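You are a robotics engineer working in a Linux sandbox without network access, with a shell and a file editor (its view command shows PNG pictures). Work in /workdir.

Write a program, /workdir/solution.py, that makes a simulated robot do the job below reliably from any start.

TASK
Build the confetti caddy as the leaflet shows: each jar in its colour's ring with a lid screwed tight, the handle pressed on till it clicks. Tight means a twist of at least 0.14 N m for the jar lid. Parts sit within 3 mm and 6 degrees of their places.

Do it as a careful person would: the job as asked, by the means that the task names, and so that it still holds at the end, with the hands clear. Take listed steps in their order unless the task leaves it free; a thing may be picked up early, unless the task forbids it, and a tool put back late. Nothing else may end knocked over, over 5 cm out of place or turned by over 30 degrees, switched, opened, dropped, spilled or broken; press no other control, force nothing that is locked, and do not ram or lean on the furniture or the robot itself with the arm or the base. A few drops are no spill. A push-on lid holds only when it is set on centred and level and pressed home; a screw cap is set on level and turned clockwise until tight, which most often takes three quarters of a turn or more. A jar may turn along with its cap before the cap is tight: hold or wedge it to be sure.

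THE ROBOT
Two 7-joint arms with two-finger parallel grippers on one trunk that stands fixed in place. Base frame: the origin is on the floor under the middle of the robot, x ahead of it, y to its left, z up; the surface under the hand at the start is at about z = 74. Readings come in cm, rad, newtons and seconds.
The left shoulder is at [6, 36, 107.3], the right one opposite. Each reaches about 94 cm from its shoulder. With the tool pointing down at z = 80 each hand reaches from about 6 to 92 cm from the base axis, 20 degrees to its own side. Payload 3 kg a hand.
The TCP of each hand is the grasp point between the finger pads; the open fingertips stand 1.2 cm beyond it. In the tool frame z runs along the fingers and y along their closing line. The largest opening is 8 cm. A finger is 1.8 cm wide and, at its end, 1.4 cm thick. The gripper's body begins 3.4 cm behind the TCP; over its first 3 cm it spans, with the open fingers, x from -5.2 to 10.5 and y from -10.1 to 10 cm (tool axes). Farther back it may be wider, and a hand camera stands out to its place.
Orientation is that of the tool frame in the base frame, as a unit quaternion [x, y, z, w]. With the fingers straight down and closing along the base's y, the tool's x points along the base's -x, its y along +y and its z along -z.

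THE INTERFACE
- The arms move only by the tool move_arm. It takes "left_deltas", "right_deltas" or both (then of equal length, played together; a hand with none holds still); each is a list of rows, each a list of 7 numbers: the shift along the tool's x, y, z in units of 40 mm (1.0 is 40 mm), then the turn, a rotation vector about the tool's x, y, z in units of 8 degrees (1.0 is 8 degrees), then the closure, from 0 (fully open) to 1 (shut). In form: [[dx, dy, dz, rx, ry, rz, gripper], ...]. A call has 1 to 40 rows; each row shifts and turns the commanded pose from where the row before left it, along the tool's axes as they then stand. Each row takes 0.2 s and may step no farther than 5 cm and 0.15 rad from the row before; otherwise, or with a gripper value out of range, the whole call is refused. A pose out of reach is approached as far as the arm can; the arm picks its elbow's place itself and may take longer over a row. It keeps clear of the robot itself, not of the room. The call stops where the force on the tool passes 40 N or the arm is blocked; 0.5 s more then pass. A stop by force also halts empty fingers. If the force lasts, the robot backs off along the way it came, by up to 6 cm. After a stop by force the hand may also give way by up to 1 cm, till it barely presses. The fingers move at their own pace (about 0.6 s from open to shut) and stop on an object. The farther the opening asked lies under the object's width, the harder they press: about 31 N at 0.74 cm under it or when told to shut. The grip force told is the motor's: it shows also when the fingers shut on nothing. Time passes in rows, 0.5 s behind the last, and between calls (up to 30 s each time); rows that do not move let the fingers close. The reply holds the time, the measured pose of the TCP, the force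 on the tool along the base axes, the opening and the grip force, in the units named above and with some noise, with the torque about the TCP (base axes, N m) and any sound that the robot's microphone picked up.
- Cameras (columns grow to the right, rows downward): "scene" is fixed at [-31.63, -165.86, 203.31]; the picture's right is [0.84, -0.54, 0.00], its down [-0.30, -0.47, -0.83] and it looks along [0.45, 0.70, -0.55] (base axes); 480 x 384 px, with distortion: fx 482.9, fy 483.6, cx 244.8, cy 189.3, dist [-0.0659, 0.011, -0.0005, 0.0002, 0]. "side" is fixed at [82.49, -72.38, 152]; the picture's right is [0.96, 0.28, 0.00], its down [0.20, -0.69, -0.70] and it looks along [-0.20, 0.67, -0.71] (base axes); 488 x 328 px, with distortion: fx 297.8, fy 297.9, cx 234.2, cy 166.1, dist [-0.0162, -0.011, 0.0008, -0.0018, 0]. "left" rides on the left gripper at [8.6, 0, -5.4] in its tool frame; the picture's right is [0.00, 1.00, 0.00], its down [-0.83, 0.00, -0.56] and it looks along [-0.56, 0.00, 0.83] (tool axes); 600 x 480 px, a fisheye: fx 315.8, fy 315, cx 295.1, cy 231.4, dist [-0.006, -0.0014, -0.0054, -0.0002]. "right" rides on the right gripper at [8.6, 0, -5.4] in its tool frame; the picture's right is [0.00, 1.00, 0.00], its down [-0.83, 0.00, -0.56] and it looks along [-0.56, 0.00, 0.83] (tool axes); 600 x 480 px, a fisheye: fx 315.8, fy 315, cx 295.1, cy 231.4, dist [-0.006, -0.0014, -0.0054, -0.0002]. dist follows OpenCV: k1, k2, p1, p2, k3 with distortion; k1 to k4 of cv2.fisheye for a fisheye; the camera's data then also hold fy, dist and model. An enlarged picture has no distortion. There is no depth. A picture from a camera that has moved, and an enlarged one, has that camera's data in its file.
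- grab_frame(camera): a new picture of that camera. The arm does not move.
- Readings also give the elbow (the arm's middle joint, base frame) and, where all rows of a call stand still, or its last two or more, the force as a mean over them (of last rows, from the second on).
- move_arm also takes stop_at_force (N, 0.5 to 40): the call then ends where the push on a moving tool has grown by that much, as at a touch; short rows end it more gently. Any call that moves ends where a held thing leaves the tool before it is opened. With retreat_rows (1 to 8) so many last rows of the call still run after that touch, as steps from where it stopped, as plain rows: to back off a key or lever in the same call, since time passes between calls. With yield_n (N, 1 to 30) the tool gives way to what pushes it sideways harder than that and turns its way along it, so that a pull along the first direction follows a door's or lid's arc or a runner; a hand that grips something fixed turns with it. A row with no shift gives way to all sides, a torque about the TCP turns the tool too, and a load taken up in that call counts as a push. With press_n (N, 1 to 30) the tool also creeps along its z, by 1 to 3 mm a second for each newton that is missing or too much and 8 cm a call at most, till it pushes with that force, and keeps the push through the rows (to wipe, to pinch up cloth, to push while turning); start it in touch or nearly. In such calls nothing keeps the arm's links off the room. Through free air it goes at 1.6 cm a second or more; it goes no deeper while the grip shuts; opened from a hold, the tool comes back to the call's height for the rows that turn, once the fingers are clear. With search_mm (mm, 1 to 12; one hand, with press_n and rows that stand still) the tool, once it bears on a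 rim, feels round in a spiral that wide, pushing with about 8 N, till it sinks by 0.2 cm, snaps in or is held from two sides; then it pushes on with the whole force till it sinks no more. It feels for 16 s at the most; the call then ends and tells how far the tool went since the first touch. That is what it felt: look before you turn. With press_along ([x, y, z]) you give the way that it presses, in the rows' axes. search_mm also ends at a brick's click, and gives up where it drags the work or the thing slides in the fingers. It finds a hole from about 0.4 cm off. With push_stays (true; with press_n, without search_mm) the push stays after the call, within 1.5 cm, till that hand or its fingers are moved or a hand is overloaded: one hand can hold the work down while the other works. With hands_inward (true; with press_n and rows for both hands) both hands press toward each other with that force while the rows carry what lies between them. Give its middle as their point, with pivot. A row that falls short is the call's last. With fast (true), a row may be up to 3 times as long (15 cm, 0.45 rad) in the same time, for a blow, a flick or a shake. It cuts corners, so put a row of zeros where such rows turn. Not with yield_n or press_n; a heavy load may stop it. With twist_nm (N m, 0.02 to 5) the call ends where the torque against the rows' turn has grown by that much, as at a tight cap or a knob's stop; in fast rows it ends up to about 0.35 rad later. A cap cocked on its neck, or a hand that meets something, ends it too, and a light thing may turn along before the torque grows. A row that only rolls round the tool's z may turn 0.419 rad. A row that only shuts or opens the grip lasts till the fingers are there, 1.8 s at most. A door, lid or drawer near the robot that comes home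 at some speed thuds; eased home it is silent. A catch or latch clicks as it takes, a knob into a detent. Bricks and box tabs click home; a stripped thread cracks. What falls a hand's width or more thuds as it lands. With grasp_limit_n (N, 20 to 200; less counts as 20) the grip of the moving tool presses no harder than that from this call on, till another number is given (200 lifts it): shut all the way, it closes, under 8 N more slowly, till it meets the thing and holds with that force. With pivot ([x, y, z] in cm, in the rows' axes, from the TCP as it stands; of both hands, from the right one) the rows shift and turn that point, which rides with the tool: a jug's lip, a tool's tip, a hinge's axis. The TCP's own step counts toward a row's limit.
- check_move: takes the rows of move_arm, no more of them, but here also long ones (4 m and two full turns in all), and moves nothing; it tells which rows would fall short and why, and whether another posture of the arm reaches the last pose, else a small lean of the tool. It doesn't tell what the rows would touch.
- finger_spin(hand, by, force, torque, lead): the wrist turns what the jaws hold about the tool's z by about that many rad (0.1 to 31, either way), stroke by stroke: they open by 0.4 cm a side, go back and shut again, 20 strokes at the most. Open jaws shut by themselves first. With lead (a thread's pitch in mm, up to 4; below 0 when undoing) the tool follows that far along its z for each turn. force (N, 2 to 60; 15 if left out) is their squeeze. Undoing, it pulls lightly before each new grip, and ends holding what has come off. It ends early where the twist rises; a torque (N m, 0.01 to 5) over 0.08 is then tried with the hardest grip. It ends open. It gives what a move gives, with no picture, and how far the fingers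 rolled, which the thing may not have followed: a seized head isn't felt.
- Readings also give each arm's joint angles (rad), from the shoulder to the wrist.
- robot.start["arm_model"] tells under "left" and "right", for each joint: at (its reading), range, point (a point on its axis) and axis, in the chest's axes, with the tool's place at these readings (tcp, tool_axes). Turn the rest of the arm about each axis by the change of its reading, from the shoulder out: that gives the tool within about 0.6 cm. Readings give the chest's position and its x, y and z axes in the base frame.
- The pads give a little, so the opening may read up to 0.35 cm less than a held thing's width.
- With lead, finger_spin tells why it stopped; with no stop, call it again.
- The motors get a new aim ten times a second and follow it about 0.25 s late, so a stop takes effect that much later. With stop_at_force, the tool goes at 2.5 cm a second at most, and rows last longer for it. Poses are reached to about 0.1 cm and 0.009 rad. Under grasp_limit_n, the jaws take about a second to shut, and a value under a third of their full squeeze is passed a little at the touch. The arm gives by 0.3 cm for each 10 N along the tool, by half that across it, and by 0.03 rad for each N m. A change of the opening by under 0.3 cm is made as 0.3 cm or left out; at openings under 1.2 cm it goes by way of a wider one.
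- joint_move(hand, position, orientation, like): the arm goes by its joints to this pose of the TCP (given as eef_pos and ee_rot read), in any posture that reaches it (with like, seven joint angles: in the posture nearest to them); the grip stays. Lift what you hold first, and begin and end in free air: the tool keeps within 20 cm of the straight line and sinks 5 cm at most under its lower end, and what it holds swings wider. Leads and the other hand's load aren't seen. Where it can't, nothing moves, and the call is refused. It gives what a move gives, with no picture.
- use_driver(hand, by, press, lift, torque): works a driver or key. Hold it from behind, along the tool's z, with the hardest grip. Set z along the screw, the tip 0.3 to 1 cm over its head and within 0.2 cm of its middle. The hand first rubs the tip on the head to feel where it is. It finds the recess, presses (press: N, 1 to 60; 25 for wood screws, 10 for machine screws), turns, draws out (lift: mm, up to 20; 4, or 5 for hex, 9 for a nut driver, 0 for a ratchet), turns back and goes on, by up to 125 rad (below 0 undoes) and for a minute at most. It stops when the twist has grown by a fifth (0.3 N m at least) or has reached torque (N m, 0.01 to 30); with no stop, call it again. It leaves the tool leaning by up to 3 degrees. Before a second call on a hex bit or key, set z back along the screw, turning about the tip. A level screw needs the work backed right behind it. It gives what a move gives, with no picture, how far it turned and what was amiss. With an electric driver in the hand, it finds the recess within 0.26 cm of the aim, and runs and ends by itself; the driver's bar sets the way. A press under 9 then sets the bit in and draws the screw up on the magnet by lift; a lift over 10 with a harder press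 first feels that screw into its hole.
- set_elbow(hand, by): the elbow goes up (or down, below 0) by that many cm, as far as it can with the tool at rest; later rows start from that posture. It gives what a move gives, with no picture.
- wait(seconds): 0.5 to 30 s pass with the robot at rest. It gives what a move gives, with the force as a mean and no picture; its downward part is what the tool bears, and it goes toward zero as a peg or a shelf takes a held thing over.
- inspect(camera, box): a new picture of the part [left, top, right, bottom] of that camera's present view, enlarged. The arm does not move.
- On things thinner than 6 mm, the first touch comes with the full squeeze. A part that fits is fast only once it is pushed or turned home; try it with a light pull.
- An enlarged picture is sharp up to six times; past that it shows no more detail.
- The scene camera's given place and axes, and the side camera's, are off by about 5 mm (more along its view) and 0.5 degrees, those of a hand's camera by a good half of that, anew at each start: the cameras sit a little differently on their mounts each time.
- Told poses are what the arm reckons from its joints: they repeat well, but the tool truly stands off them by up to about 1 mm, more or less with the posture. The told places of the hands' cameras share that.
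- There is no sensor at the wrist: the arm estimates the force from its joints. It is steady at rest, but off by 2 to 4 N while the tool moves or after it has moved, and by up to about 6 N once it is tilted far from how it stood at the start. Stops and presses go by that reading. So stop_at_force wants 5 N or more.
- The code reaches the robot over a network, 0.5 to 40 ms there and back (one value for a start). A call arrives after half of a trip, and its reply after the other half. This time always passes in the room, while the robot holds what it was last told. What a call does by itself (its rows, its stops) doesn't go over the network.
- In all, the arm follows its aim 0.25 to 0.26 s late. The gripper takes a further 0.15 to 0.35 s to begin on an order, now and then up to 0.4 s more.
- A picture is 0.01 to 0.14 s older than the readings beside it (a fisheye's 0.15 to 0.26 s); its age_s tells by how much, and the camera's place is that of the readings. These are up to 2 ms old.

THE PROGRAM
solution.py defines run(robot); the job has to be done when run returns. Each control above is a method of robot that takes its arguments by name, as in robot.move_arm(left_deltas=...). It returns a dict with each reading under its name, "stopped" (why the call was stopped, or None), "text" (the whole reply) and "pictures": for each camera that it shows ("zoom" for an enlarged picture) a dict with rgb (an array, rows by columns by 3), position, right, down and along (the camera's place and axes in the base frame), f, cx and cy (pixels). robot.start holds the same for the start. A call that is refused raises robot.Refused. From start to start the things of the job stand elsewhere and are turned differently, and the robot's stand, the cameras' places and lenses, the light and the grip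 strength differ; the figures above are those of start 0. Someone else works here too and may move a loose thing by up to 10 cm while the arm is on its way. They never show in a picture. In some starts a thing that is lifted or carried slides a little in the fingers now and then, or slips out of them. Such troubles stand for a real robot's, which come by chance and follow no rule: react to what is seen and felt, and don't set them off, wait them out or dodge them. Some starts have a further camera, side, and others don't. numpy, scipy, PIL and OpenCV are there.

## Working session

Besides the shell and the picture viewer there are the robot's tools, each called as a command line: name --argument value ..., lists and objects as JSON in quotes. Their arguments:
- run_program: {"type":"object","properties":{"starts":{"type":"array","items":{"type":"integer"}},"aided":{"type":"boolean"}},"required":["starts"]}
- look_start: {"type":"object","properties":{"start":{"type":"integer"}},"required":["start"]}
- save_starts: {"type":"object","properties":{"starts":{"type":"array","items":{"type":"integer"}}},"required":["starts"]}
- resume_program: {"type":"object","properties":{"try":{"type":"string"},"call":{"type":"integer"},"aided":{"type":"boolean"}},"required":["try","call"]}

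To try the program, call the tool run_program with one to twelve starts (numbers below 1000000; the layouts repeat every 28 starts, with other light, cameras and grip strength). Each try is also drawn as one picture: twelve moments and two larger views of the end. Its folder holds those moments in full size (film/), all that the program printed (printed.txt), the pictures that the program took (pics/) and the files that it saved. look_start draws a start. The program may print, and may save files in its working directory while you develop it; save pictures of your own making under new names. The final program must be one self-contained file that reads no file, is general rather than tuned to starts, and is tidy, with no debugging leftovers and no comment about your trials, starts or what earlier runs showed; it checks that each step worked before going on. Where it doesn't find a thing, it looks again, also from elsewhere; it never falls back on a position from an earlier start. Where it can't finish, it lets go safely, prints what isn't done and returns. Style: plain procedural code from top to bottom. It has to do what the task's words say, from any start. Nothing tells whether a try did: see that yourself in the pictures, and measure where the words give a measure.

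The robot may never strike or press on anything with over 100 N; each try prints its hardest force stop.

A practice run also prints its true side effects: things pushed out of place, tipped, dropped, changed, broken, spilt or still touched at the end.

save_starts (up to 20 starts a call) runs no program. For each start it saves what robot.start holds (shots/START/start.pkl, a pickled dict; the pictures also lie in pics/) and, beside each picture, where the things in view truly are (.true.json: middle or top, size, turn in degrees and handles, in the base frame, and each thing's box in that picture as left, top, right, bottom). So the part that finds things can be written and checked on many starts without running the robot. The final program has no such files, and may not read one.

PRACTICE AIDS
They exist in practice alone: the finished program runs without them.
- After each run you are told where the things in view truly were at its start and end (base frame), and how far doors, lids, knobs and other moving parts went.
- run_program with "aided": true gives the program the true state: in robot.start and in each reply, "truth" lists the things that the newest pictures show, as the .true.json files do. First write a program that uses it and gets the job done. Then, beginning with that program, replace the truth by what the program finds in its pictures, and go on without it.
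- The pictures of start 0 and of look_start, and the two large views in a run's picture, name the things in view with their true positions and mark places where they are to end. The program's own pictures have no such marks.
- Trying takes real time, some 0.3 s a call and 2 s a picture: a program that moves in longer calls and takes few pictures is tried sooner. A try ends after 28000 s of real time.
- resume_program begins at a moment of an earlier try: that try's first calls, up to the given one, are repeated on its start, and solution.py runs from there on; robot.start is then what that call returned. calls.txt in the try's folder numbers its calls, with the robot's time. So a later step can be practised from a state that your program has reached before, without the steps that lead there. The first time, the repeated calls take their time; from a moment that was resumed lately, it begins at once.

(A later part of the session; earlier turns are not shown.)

View /workdir/tmp/m.png

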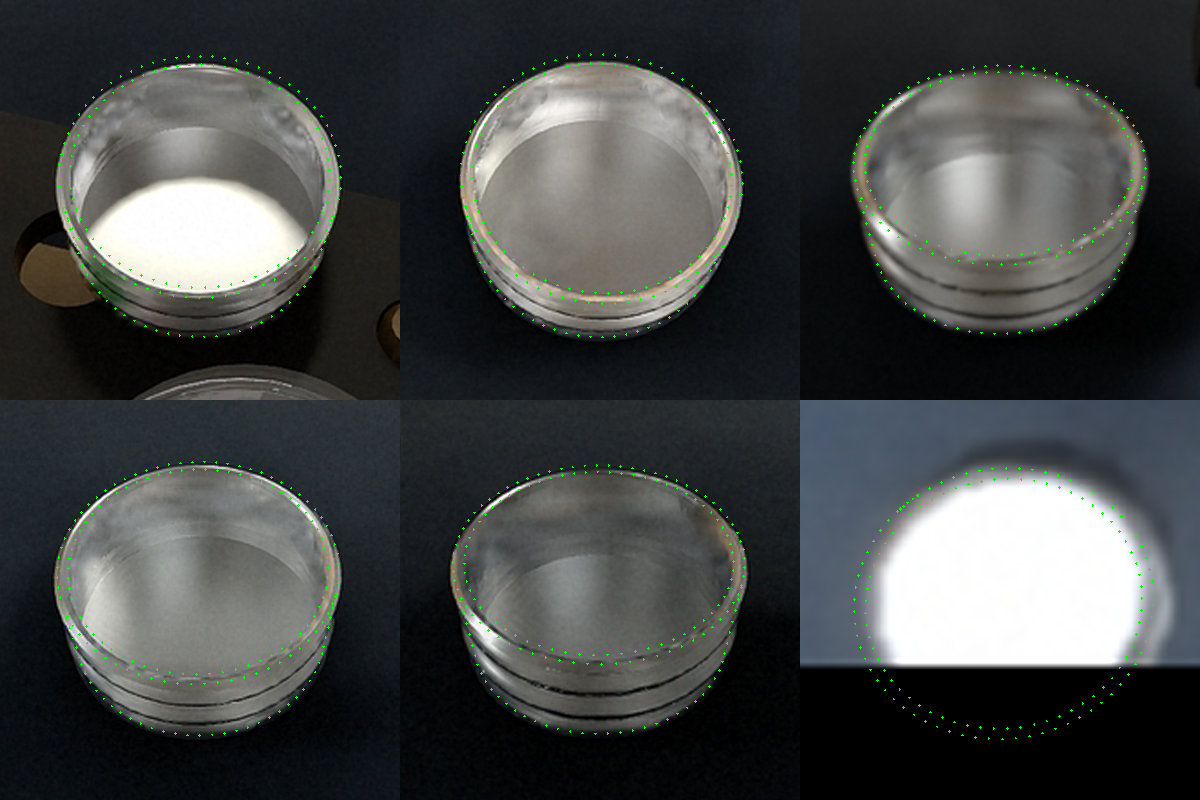

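```bash
cd /workdir && wc -l src/*.py && cat mk.sh && cat src/00_head.py src/10_vision.py
```

```text
  169 src/00_head.py
  271 src/10_vision.py
  240 src/20_find.py
  135 src/30_arms.py
  257 src/40_plan.py
  151 src/50_survey.py
  280 src/60_handle.py
  217 src/70_job.py
   45 src/90_debug.py
 1765 total
#!/bin/bash
# mk.sh [extra files]: practice build; mk.sh final: build without the logging
if [ "$1" = final ]; then cat src/[0-7]*.py | grep -v '#dbg$' > solution.py; else cat src/*.py "$@" > solution.py; fi
python -m py_compile solution.py && wc -l solution.py
"""Builds the confetti caddy: pillars, well plate, jars, lids, scoop, pen and handle, in the leaflet's order.

Lengths are in cm, angles in rad unless a name or comment says degrees. A pose is (position, rotation matrix);
a turned part's z axis points to its upper end.
"""
import contextlib
import functools
import itertools

import cv2
import numpy as np
from scipy.optimize import differential_evolution, least_squares
from scipy.spatial.transform import Rotation

HANDS = ('left', 'right')
SIDE = {'left': 1, 'right': -1}
OTHER = {'left': 'right', 'right': 'left'}
UP = np.array([0., 0., 1.])
LEVEL = np.eye(3)
DOWN = np.diag([-1., 1., -1.])
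SHOULDERS = {'left': np.array([6, 36, 107.3]), 'right': np.array([6, -36, 107.3])}
PARKED = {hand: (np.array([60., 54 * SIDE[hand], 99]), DOWN) for hand in HANDS}
FOLDED = 22.5
CAMERA_PLACE = np.array([8.6, 0, -5.4])
CAMERA_AXES = np.array([[0, 1, 0], [-.827, 0, -.562], [-.562, 0, .827]])

TABLE, MAT_TOP, BASE_TOP, POST_TOP = 74., 74.8, 76.6, 84.
SLABS = {'mat': (16.5, 43.5, MAT_TOP), 'base': (6.25, 12.5, BASE_TOP), 'rack': (1.5, 10.5, 76.), 'stand': (1.5, 5, 77.)}
# What stands behind the mat, from the mat's middle: (front, right end, left end, top). Two bins, and the leaflet in steps.
BACKDROP = [(18.3, -90, -24.6, 82.3), (19.8, 25, 90, 82.3), *[(21.5 + 1.1 * i, -90, 90, 76 + 2 * i) for i in range(10)],
            (32.5, -90, 90, 130)]
PILLAR_HOLES = [(4.5, -9.8), (4.5, 9.8), (-4.5, -10.7), (-4.5, 10.7)]
TOOL_HOLES = {'pen': (0, -10.6), 'scoop': (0, 10.6)}
RINGS = {'pink': (3.4, 6.2), 'blue': (3.4, 0), 'green': (3.4, -6.2),
         'white': (-3.4, 6.2), 'gold': (-3.4, 0), 'silver': (-3.4, -6.2)}

# What the cameras see of each turned part: (radius, height) from its lower end to its upper end.
LOOKS = {name: np.array(profile, float) for name, profile in {
    'pillar': [(0, -2.4), (.25, -2.4), (.39, -2.15), (.39, -1.5), (.8, -1.5), (.8, 1.5), (.39, 1.5), (.39, 2.15),
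               (.25, 2.4), (0, 2.4)],
    'jar': [(0, -4.28), (1.87, -4.28), (1.9, -3.16), (1.91, 1.44), (1.8, 3.1), (1.37, 3.54), (1.37, 4.13), (0, 4.13)],
    'closed jar': [(0, -4.28), (1.87, -4.28), (1.9, -3.16), (1.91, 1.44), (1.8, 3.1), (1.69, 3.5), (1.6, 4.8), (0, 4.8)],
    'lid': [(0, -.68), (1.69, -.68), (1.6, .62), (0, .62)],
    'scoop': [(0, -5.2), (.55, -5.2), (.55, 2), (1.05, 2.9), (1.05, 5.2), (.92, 5.2), (.92, 3), (0, 3)],
    'pen': [(0, -5.6), (.58, -5.6), (.58, 3.9), (.5, 3.9), (.1, 5.6), (0, 5.6)],
    'post': [(0, -1.8), (.4, -1.8), (.4, -.25), (.28, 0), (0, 0)],
    'handle': [(0, -2), (.42, -2), (.42, -3.97), (1.1, -3.97), (1.1, -2.22), (.8, -1.55), (.8, 1.18), (1.5, 1.84),
               (1.5, 3.48), (1.3, 3.73), (.6, 4.08), (0, 4.08)]}.items()}

# Weakens changes of brightness against changes of colour, so that shadows count for less.
SHADELESS = (np.eye(3) - .6 / 3).astype(np.float32)
# Tints (see tint) as they differ from that of the base's wood, and which of them each kind of part shows.
TINTS = {'mat': (-.3, .49), 'table': (-.11, .15), 'wood': (.03, -.08), 'white': (-.17, .35), 'gold': (.08, -1.15),
         'pink': (.22, .52), 'blue': (-.5, .9), 'green': (-.7, -.1), 'orange': (.55, -1.3), 'purple': (.6, 1.3)}
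LENGTHS = {'pillar': 4.8, 'jar': 8.8, 'closed jar': 9.2, 'lid': 1.4, 'scoop': 10.4, 'pen': 11.2, 'handle': 8.2}

# The room that each part takes, as cylinders: (radius, from height, to height).
BULK = {'pillar': [(.8, -1.5, 1.5), (.39, -2.4, 2.4)], 'jar': [(1.9, -4.4, 3.1), (1.7, 3.1, 3.3), (1.5, 3.3, 4.4)],
        'closed jar': [(1.9, -4.4, 3.1), (1.7, 3.1, 4.85)],
        'lid': [(1.7, -.7, .7)], 'scoop': [(.55, -5.2, 2.4), (1.05, 2.9, 5.2)], 'pen': [(.58, -5.6, 5.6)],
        'handle': [(1.1, -4, -2.1), (.8, -2.1, 1.6), (1.5, 1.8, 3.55), (1.1, 3.55, 4.05)], 'plate': [(1.1, 0, 2.2)]}
# Where each part can be gripped: (height of the pads' middle, width, steepest slant in degrees, cost).
BODY_GRIPS = [(1.5, 3.8, 135, 2), (-1, 3.8, 135, 2), (-3, 3.8, 135, 3), (-3.8, 3.8, 135, 4)]
GRIPS = {'pillar': [(.85, 1.6, 30, 0), (.4, 1.6, 135, .3)],
         'jar': [(4.4, 3, 7.5, 0), (4.58, 3, 22.5, .1), (4.8, 3, 52.5, .3), *BODY_GRIPS],
         'closed jar': [(4.65, 3.4, 7.5, 0), (4.85, 3.4, 22.5, .3), (5, 3.4, 52.5, 1), *BODY_GRIPS],
         'lid': [(.5, 3.4, 7.5, 0), (.7, 3.4, 22.5, .3), (.85, 3.4, 30, 1)],
         'scoop': [(4.2, 2.1, 112.5, 0)], 'pen': [(3, 1.16, 112.5, 0), (3.6, 1.16, 45, .5)],
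         'handle': [(2.75, 3, 135, 0), (0, 1.6, 135, .5), (-3, 2.2, 135, 1.5)],
         'plate': [(1.3, 2.2, 7.5, 0), (1.55, 2.2, 30, .2)]}
# Where a lying part can be gripped at a pinch: (height, leeway of that, width, slant either way, turn about the fingers).
TIGHT_GRIPS = {'pillar': [(0, 1.5, 1.6, 45, 0), (2.7, .15, .8, 30, 0), (-2.7, .15, .8, 30, 0), (0, .6, 4.8, 8, 90)],
               'jar': [(-.8, 3.3, 3.8, 45, 0)], 'closed jar': [(-.8, 3.3, 3.8, 45, 0)], 'pen': [(-1, 4, 1.16, 45, 0)],
               'scoop': [(-1.8, 3, 1.1, 45, 0), (4.2, .6, 2.1, 45, 0)], 'lid': [(0, .3, 3.4, 60, 0)],
               'handle': [(2.75, .8, 3, 45, 0), (-.2, .4, 1.6, 45, 0), (-3.3, .5, 2.2, 45, 0)]}
LYING = {'pillar': 90, 'jar': 90, 'closed jar': 90, 'handle': 86, 'scoop': 86, 'pen': 90}
AROUND = np.arange(24) * np.pi / 12
PLAY = 1.2
REGRASP = 4
LID_ON_JAR = 4.15

# The seats, in the leaflet's order: (what fits, place on the base, height of the seated part, depth, what marks it).
SEATS = {**{f'pillar {i + 1}': ('pillar', place, 78.1, .9, 'pin hole') for i, place in enumerate(PILLAR_HOLES)},
         'well plate': ('plate', (0, 0), 80.2, 4.4, 'pins'),
         **{f'{colour} jar': ('jar', place, 81., 3.7, 'ring') for colour, place in RINGS.items()},
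         **{f'{colour} lid': ('lid', place, 85.5, .7, 'jar') for colour, place in RINGS.items()},
         'scoop': ('scoop', TOOL_HOLES['scoop'], 80.8, 4.6, 'tool hole'),
         'pen': ('pen', TOOL_HOLES['pen'], 81.2, 4.6, 'tool hole'),
         'handle': ('handle', (0, 0), 86.4, 1.6, 'post')}
MARK_HEIGHTS = {'pin hole': 0, 'ring': 3.6, 'tool hole': 3.6, 'jar': 4.4, 'post': 7.2}

# The loose parts besides the well plate: (kind, tints, number).
STOCK = [('scoop', ('orange',), 1), ('pen', ('purple', 'pink'), 1), ('jar', ('pink',), 1), ('jar', ('blue',), 1),
         ('jar', ('green',), 1), ('jar', ('gold', 'wood'), 1), ('jar', ('white',), 2), ('lid', ('white',), 6),
         ('handle', ('wood',), 1), ('pillar', ('wood',), 4)]

mounts = {hand: np.zeros(6) for hand in HANDS}
readings = {}
scene = {}
parts = []
first_look = dict(views=[], parts=[])
misses = []
lidded = set()
loads = {}
sounds = []
closures = {hand: 0. for hand in HANDS}


class Trouble(Exception):
    """Something is not as it should be; the job goes on after a new look at everything."""


# ---------------------------------------------------------------- geometry

def unit(v):
    return v / (np.linalg.norm(v, axis=-1, keepdims=True) + 1e-12)


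def turn(vector):
    return Rotation.from_rotvec(vector).as_matrix()


def compose(a, b):
    return a[0] + a[1] @ b[0], a[1] @ b[1]


def invert(pose):
    return -pose[1].T @ pose[0], pose[1].T


def turned(pose, vector, pivot):
    return pivot + turn(vector) @ (pose[0] - pivot), turn(vector) @ pose[1]


def heading(angle):
    return np.array([np.cos(angle), np.sin(angle), 0])


def tipped(tilt, bearing):
    """The rotation that leans the upward axis by tilt toward a bearing."""
    return turn(tilt * np.cross(UP, heading(bearing)))


def swing(start, end):
    """The shortest turn from one direction to another, as a rotation vector."""
    return unit(np.cross(start, end)) * np.arccos(np.clip(start @ end, -1, 1))


def tilt_of(pose):
    return np.arccos(np.clip(pose[1][2, 2], -1, 1))


def hand_boxes(width):
    """The gripper as boxes (lowest corner, highest corner) in the tool frame; the first six are the fingers."""
    fingers = [(.9, 1.4, -.65, 1.15), (1, 2, -1.6, -.65), (1.05, 2.6, -3.4, -1.6)]
    boxes = [[(-x, min(s * width / 2, s * (width / 2 + thick)), low), (x, max(s * width / 2, s * (width / 2 + thick)), high)]
             for x, thick, low, high in fingers for s in (-1, 1)]
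    boxes += [[(-1.6, -10.3, -4.8), (1.6, 10.3, -3.4)], [(-2, -10.3, -11.3), (2, 10.3, -4.8)],
              [(-5.2, -1.6, -10.5), (-2, 1.6, -4.3)], [(7.3, -1.5, -8.3), (10.7, 1.5, -4.5)],
              [(2, -1, -10), (7.5, 1, -6.5)]]
    return np.array(boxes, float)


def box_points(low, high, spacing):
    axes = [np.linspace(a, b, int((b - a) / spacing) + 2) for a, b in zip(low, high)]
    points = np.stack(np.meshgrid(*axes), -1).reshape(-1, 3)
    return points[((points == low) | (points == high)).any(1)]


# ---------------------------------------------------------------- pictures and model edges

def make_view(picture, hand, width):
    """A hand camera's picture with its geometry; what the gripper hides is blanked."""
    view = dict(hand=hand, told_eye=np.array(picture['position'], float), rgb=np.ascontiguousarray(picture['rgb']),
                told_axes=np.array([picture[k] for k in ('right', 'down', 'along')], float),
                f=(picture['f'], picture.get('fy', picture['f'])), middle=(picture['cx'], picture['cy']),
                fisheye=picture['dist'].tolist() if picture.get('model') == 'fisheye' else None, floor=0, fields={})
    apply_mount(view)
    hidden = (picture['rgb'].max(2) == 0).astype(np.uint8) * bool(view['fisheye'])
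    hidden = cv2.dilate(cv2.morphologyEx(hidden, cv2.MORPH_OPEN, np.ones((9, 9))), np.ones((9, 9)))
    palm = [[(-1.6, y, -4.8), (1.6, y + 2, -3.4)] for y in range(-10, 10, 2)]
    for low, high in [*hand_boxes(width)[:6], *np.array(palm)]:
        corners = view['told_eye'] + (box_points(low, high, 9) - CAMERA_PLACE) @ CAMERA_AXES.T @ view['told_axes']
        cover(hidden, view, corners)
    view['smooth'] = cv2.GaussianBlur(np.float32(view['rgb']), (0, 0), .7 if view['fisheye'] else 1.2)
    view['smooth'][hidden > 0] = np.nan
    return view


def cover(mask, view, points):
    cv2.fillConvexPoly(mask, cv2.convexHull(np.clip(project(view, points), -2e4, 2e4).astype(np.int32)), 1)


def apply_mount(view):
    """Corrects the told camera pose by the measured error of the camera's mount."""
    error = mounts[view['hand']]
    view['eye'] = view['told_eye'] + error[:3] @ view['told_axes']
    view['axes'] = turn(error[3:]).T @ view['told_axes']


def project(view, points):
    q = (points - view['eye']).astype(np.float32) @ view['axes'].T.astype(np.float32)
    x, y, z = q[..., 0], q[..., 1], q[..., 2]
    if view['fisheye']:
        k1, k2, k3, k4 = view['fisheye']
        r = np.sqrt(x * x + y * y) + 1e-6
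        t = np.minimum(np.arctan2(r, z), 1.3)
        s = t * t
        scale = t * (1 + s * (k1 + s * (k2 + s * (k3 + s * k4)))) / r
    else:
        scale = 1 / np.maximum(z, .01)
    return np.stack([x * scale * view['f'][0] + view['middle'][0], y * scale * view['f'][1] + view['middle'][1]], -1)


def sample(image, pixels, outside=np.nan, blend=cv2.INTER_LINEAR):
    flat = pixels.reshape(-1, 2).astype(np.float32)
    padded = np.resize(flat, (len(flat) // 1000 + 1, 1000, 2))
    values = cv2.remap(image, padded, None, blend, borderValue=(outside,) * 4)
    return values.reshape(-1, *image.shape[2:])[:len(flat)].reshape(pixels.shape[:-1] + image.shape[2:])


def circle_edges(x, y, z, radius, count=24):
    a = np.arange(count) * 2 * np.pi / count
    out = np.stack([np.cos(a), np.sin(a), 0 * a], 1)
    return np.hstack([[x, y, z] + radius * out, np.cross(UP, out)])


def rectangle_edges(half_x, half_y, z):
    along_y = [[s * half_x, y, z, 0, 1, 0] for s in (-1, 1) for y in np.linspace(-.9, .9, 16) * half_y]
    along_x = [[x, s * half_y, z, 1, 0, 0] for s in (-1, 1) for x in np.linspace(-.8, .8, 8) * half_x]
    return np.array(along_y + along_x, float)


HOLE_EDGES = ([circle_edges(x, y, 0, .42) for x, y in PILLAR_HOLES]
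              + [circle_edges(x, y, 0, .65) for x, y in TOOL_HOLES.values()])
FLAT_EDGES = {name: rectangle_edges(x, y, 0) for name, (x, y, _) in SLABS.items()}
FLAT_EDGES['base'] = np.vstack([FLAT_EDGES['base'], *HOLE_EDGES])
FLAT_EDGES['ring'] = np.vstack([circle_edges(0, 0, 0, 2.04), circle_edges(0, 0, 0, 2.75)])
FLAT_EDGES['plate'] = np.vstack([FLAT_EDGES['ring'] + [x, y, 0, 0, 0, 0] for x, y in RINGS.values()])
FLAT_EDGES['pin hole'], FLAT_EDGES['tool hole'] = circle_edges(0, 0, 0, .42), circle_edges(0, 0, 0, .71)


@functools.cache
def surface(kind):
    """Points on a part, in its own frame."""
    points = [circle_edges(0, 0, z, radius, 16)[:, :3] for radius, low, high in BULK[kind]
              for z in np.linspace(low, high, int((high - low) / .5) + 2)]
    return np.vstack(points + [box_points((-6.25, -12.5, -.6), (6.25, 12.5, 0), 1.5)] * (kind == 'plate'))


def radius_at(profile, heights):
    outer = profile[np.argmin(profile[:, 1]):np.argmax(profile[:, 1]) + 2]
    return np.interp(heights, np.maximum.accumulate(outer[:, 1]) + np.arange(len(outer)) * 1e-6, outer[:, 0], 0, 0)


def turned_edges(kind, eye, spacing):
    """The outline and the sharp rims that an eye sees of a turned shape, as points and tangents."""
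    profile = LOOKS[kind]
    far, bearing = np.hypot(eye[0], eye[1]) + 1e-6, np.arctan2(eye[1], eye[0])
    steps = np.diff(profile, axis=0)
    normals = unit(steps[:, ::-1] * [1, -1])
    facing = lambda i, j, a: normals[i, 0] * (far * np.cos(a) - profile[j, 0]) + normals[i, 1] * (eye[2] - profile[j, 1]) > 0
    found = []
    for i, ((r, h), step, (out, up)) in enumerate(zip(profile, steps, normals)):
        length = np.linalg.norm(step)
        cosine = (r * out - up * (eye[2] - h)) / (out * far) if out > .01 else 2
        if abs(cosine) < 1:
            count = int(length * np.hypot(far, (eye[2] - h) * .5) / np.hypot(far, eye[2] - h) / spacing + .5)
            found += [[r + step[0] * t, h + step[1] * t, side * np.arccos(cosine), step[0] / length, step[1] / length, 0]
                      for t in (np.arange(count) + .5) / max(count, 1) for side in (-1, 1)]
        if i and r > 0:
            a = np.linspace(-np.pi, np.pi, max(8, int(2 * np.pi * r / spacing)), endpoint=False) + .1
            before, after = facing(i - 1, i, a), facing(i, i, a)
            convex = steps[i - 1, 0] * step[1] - steps[i - 1, 1] * step[0] > 0
            crease = before & after & ('jar' in kind or normals[i - 1] @ normals[i] < .3)
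            found += [[r, h, x, 0, 0, 1] for x in a[crease | (convex & (before != after))]]
    r, h, a, t_out, t_up, t_round = np.array(found).T[..., None]
    out = np.hstack([np.cos(a + bearing), np.sin(a + bearing), 0 * a])
    points = r * out + h * UP
    ray = points[:, None] + unit(eye - points)[:, None] * np.geomspace(.15, 9, 24)[:, None]
    inside = np.hypot(ray[..., 0], ray[..., 1]) < radius_at(profile, ray[..., 2]) - .03
    return np.hstack([points, t_out * out + t_up * UP + t_round * np.cross(UP, out)])[~inside.any(1)]


def edges(kind, pose, view, spacing=.25):
    """The edges of a part that a view should show; what is sunk into a hole is left out."""
    p, R = pose
    local = FLAT_EDGES[kind] if kind in FLAT_EDGES else turned_edges(kind, (view['eye'] - p) @ R, spacing)
    points, tangents = p + local[:, :3] @ R.T, local[:, 3:] @ R.T
    shown = points[:, 2] > min(view['floor'], p[2]) - .3
    return points[shown], tangents[shown]


def edge_offsets(view, points, tangents, span):
    """How far the nearest strong edge of the picture lies from each model edge, in which direction, and its weight."""
    across = unit(np.cross(points - view['eye'], tangents))
    pixel = np.linalg.norm(points - view['eye'], axis=1) / view['f'][0]
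    reach = np.maximum(span, 2.5 * pixel)
    t = np.linspace(-1, 1, 33)
    line = points[:, None] + (reach[:, None] * t)[..., None] * across[:, None]
    step = (np.maximum(pixel, span / 16)[:, None] * across)[:, None]
    slide = (np.maximum(1.5 * pixel, .05)[:, None] * tangents)[:, None]
    read = lambda shift: sample(view['smooth'], project(view, line + shift))
    change = np.linalg.norm(sum(read(k * slide + step) - read(k * slide - step) for k in (-1, 0, 1)) @ SHADELESS, axis=2) / 3
    change = np.where(np.isfinite(change).all(1, keepdims=True), change, 0)
    peak = (change[:, 1:-1] >= change[:, :-2]) & (change[:, 1:-1] > change[:, 2:])
    merit = peak * np.sqrt(change[:, 1:-1]) * (1 - .5 * t[1:-1] ** 2)
    i, n = merit.argmax(1) + 1, np.arange(len(points))
    a, b, c = change[n, i - 1], change[n, i], change[n, i + 1]
    offset = reach * (t[i] + np.clip((a - c) / (2 * np.minimum(a - 2 * b + c, -1e-6)), -.5, .5) / 16)
    faint = 3 + .06 * np.nan_to_num(read(0)[n, i]).mean(1)
    weight = (merit.max(1) > 0) * b ** 2 / (b ** 2 + faint ** 2) / (1 + (2 * offset / reach) ** 2) ** 2
    return offset, across, weight / (8 * np.hypot(.5 * pixel, .02) ** 2)


def fit(kind, pose, views, freedom, span=.4, frame=LEVEL, pivot=None):
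    """Fits a pose to the pictures. freedom: the expected error in shift and in turn about a pivot, along the frame's axes."""
    (p, R), pivot = pose, pose[0] if pivot is None else pivot
    basis = np.kron(np.eye(2), frame) * freedom
    state = change = np.zeros(6)
    for reach in [span, span, *np.geomspace(span, .1, 7)]:
        normal, target = np.eye(6), -state
        for view in views:
            points, tangents = edges(kind, (p, R), view)
            offset, across, weight = edge_offsets(view, points, tangents, reach)
            rows = np.hstack([across, np.cross(points - pivot - change[:3], across)]) @ basis
            normal, target = normal + (rows.T * weight) @ rows, target + (rows.T * weight) @ offset
        state = state + np.linalg.solve(normal, target)
        change = basis @ state
        p, R = turned(pose, change[3:], pivot)
        p = p + change[:3]
    return p, R


def edge_field(view, blur):
    """The direction of the picture's edges as a doubled angle; its length is near 1000 on a clear edge."""
    blur = round(max(blur, 1.) * 2) / 2
    if blur not in view['fields']:
        smooth = cv2.GaussianBlur(np.log(np.float32(view['rgb']) + 10) @ SHADELESS, (0, 0), blur)
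        gx, gy = (cv2.Sobel(smooth, -1, *order, scale=blur / 8) for order in ((1, 0), (0, 1)))
        xx, yy, xy = (gx * gx).sum(2), (gy * gy).sum(2), (gx * gy).sum(2)
        field = np.dstack([xx - yy, 2 * xy]) / (xx + yy + .03 ** 2)[..., None]
        view['fields'][blur] = np.int16(1000 * field * np.isfinite(view['smooth'][..., :1]))
    return view['fields'][blur]


def edge_scores(view, kind, R, centres, blur):
    """How well the picture's edges match the part at each of some neighbouring places (1 at best)."""
    middle = centres.mean(0)
    points, tangents = edges(kind, (middle, R), view, .3 + 1.5 * blur)
    du, dv = unit(project(view, points + .1 * tangents) - project(view, points)).T
    field = edge_field(view, blur * view['f'][0] / np.linalg.norm(middle - view['eye']))
    found = sample(field, project(view, centres[:, None] + (points - middle)), 0)
    return (found[..., 0] @ (dv * dv - du * du) - found[..., 1] @ (2 * du * dv)) / (1000 * len(points))


def share_seen(kind, pose, view):
    return np.isfinite(sample(view['smooth'], project(view, edges(kind, pose, view)[0]))[:, 0]).mean()


def match(kind, pose, views):
    """How well the edges of a part at this pose show in the pictures: near 0 by chance, 1 at best."""
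    total = sum(edge_scores(view, kind, pose[1], pose[0][None], .07)[0] for view in views)
    return total / max(sum(share_seen(kind, pose, view) for view in views), .4 * min(len(views), 3), .4)


def flat_grid(middle, half_x, half_y, step):
    xs, ys = (np.arange(-int(half / step), int(half / step) + 1) * step for half in (half_x, half_y))
    return middle + np.stack(np.broadcast_arrays(xs[:, None], ys, 0), -1)


def lock_on(kind, pose, views, reach, step=.12, turns=(LEVEL,), frame=LEVEL):
    """Shifts a pose along a frame's x and y, by reach at most, and turns it to where its edges match the pictures best."""
    centres = pose[0] + flat_grid(0, reach, reach, step).reshape(-1, 3) @ frame.T
    scores = np.array([sum(edge_scores(view, kind, R @ pose[1], centres, step) for view in views) for R in turns])
    which, where = np.unravel_index(scores.argmax(), scores.shape)
    return centres[where], turns[which] @ pose[1]


def tint(rgb):
    """Colour without brightness: log(red / green) and log(blue / green)."""
    logs = np.log(rgb + 3)
    return logs[..., ::2] - logs[..., 1:2]


def middle_value(values):
    """The median over the first axis, leaving out what is not seen."""
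    ordered, count = np.sort(values, 0), np.isfinite(values).sum(0, keepdims=True)
    return np.take_along_axis(ordered, count // 2, 0)[0]


def find_slab(name, views, middle, half_x, half_y, yaws):
    """Finds the blue mat on the wooden table, or a wooden slab on the mat, by its size."""
    size_x, size_y, top = SLABS[name]
    step, best = .25, (-np.inf, None)
    for yaw in yaws:
        places = flat_grid(0, half_x + 3, half_y + 3, step) @ turn(UP * yaw).T + [*middle[:2], top]
        colours = [tint(sample(view['smooth'], project(view, places))) for view in views]
        warmth = middle_value(np.array([c[..., 0] - c[..., 1] for c in colours]))
        neutral = np.nanpercentile(warmth, [10, 90]).mean()
        warm = np.nan_to_num(np.clip((warmth - neutral) * 4, -1, 1)) * (-1 if name == 'mat' else 1)
        sizes = [(int(2 * (size_y + m) / step) | 1, int(2 * (size_x + m) / step) | 1) for m in (-1.5, 0, 1.5)]
        core, slab, around = (cv2.boxFilter(warm, -1, size, normalize=False, borderType=cv2.BORDER_CONSTANT) for size in sizes)
        areas = np.diff(np.prod(sizes, 1))
        score = ((slab - core) / areas[0] - (around - slab) / areas[1]) / 2
        if score.max() > best[0]:
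            best = score.max(), (places.reshape(-1, 3)[score.argmax()], turn(UP * yaw))
    return best[1], best[0]


def calibrate(views, base):
    """Finds the base's pose and the mount errors of both hand cameras from views of the base's holes."""
    holes = np.array([(x, y, 0) for x, y in [*PILLAR_HOLES, *TOOL_HOLES.values()]], float)
    sights = []
    for view in views:
        seen = np.isfinite(sample(view['smooth'], project(view, base[0] + holes @ base[1].T))[:, 0])
        if seen.sum() >= 4:
            pose = lock_on('base', base, [view], 2, .2, turn(np.arange(-.1, .11, .02)[:, None] * UP))
            pose = fit('base', pose, [view], [.5, .5, .5, .01, .01, .02], .35)
            if match('base', pose, [view]) > .6:
                sights.append((view, holes[seen], (pose[0] + holes[seen] @ pose[1].T - view['eye']) @ view['axes'].T))
    spread = np.array(([.3] * 3 + [.007] * 3) * 2 + [3, 3, .03, .1])

    def misfit(x):
        errors = [x / spread]
        for view, local, sight in sights:
            mount = x[6 * HANDS.index(view['hand']):][:6]
            places = base[0] + x[12:15] + local @ (turn(UP * x[15]) @ base[1]).T
            expected = ((places - view['told_eye']) @ view['told_axes'].T - mount[:3]) @ turn(mount[3:])
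            errors.append(np.cross(unit(sight), expected).ravel() / (.12 if view['fisheye'] else .08))
        return np.concatenate(errors)

    x = least_squares(misfit, np.zeros(16), x_scale=spread, loss='soft_l1', f_scale=2).x
    mounts.update(left=x[:6], right=x[6:12])
    for view in views:
        apply_mount(view)
    counts = [sum(view['hand'] == hand for view, _, _ in sights) for hand in HANDS]
    return (base[0] + x[12:15], turn(UP * x[15]) @ base[1]), min(counts)
```

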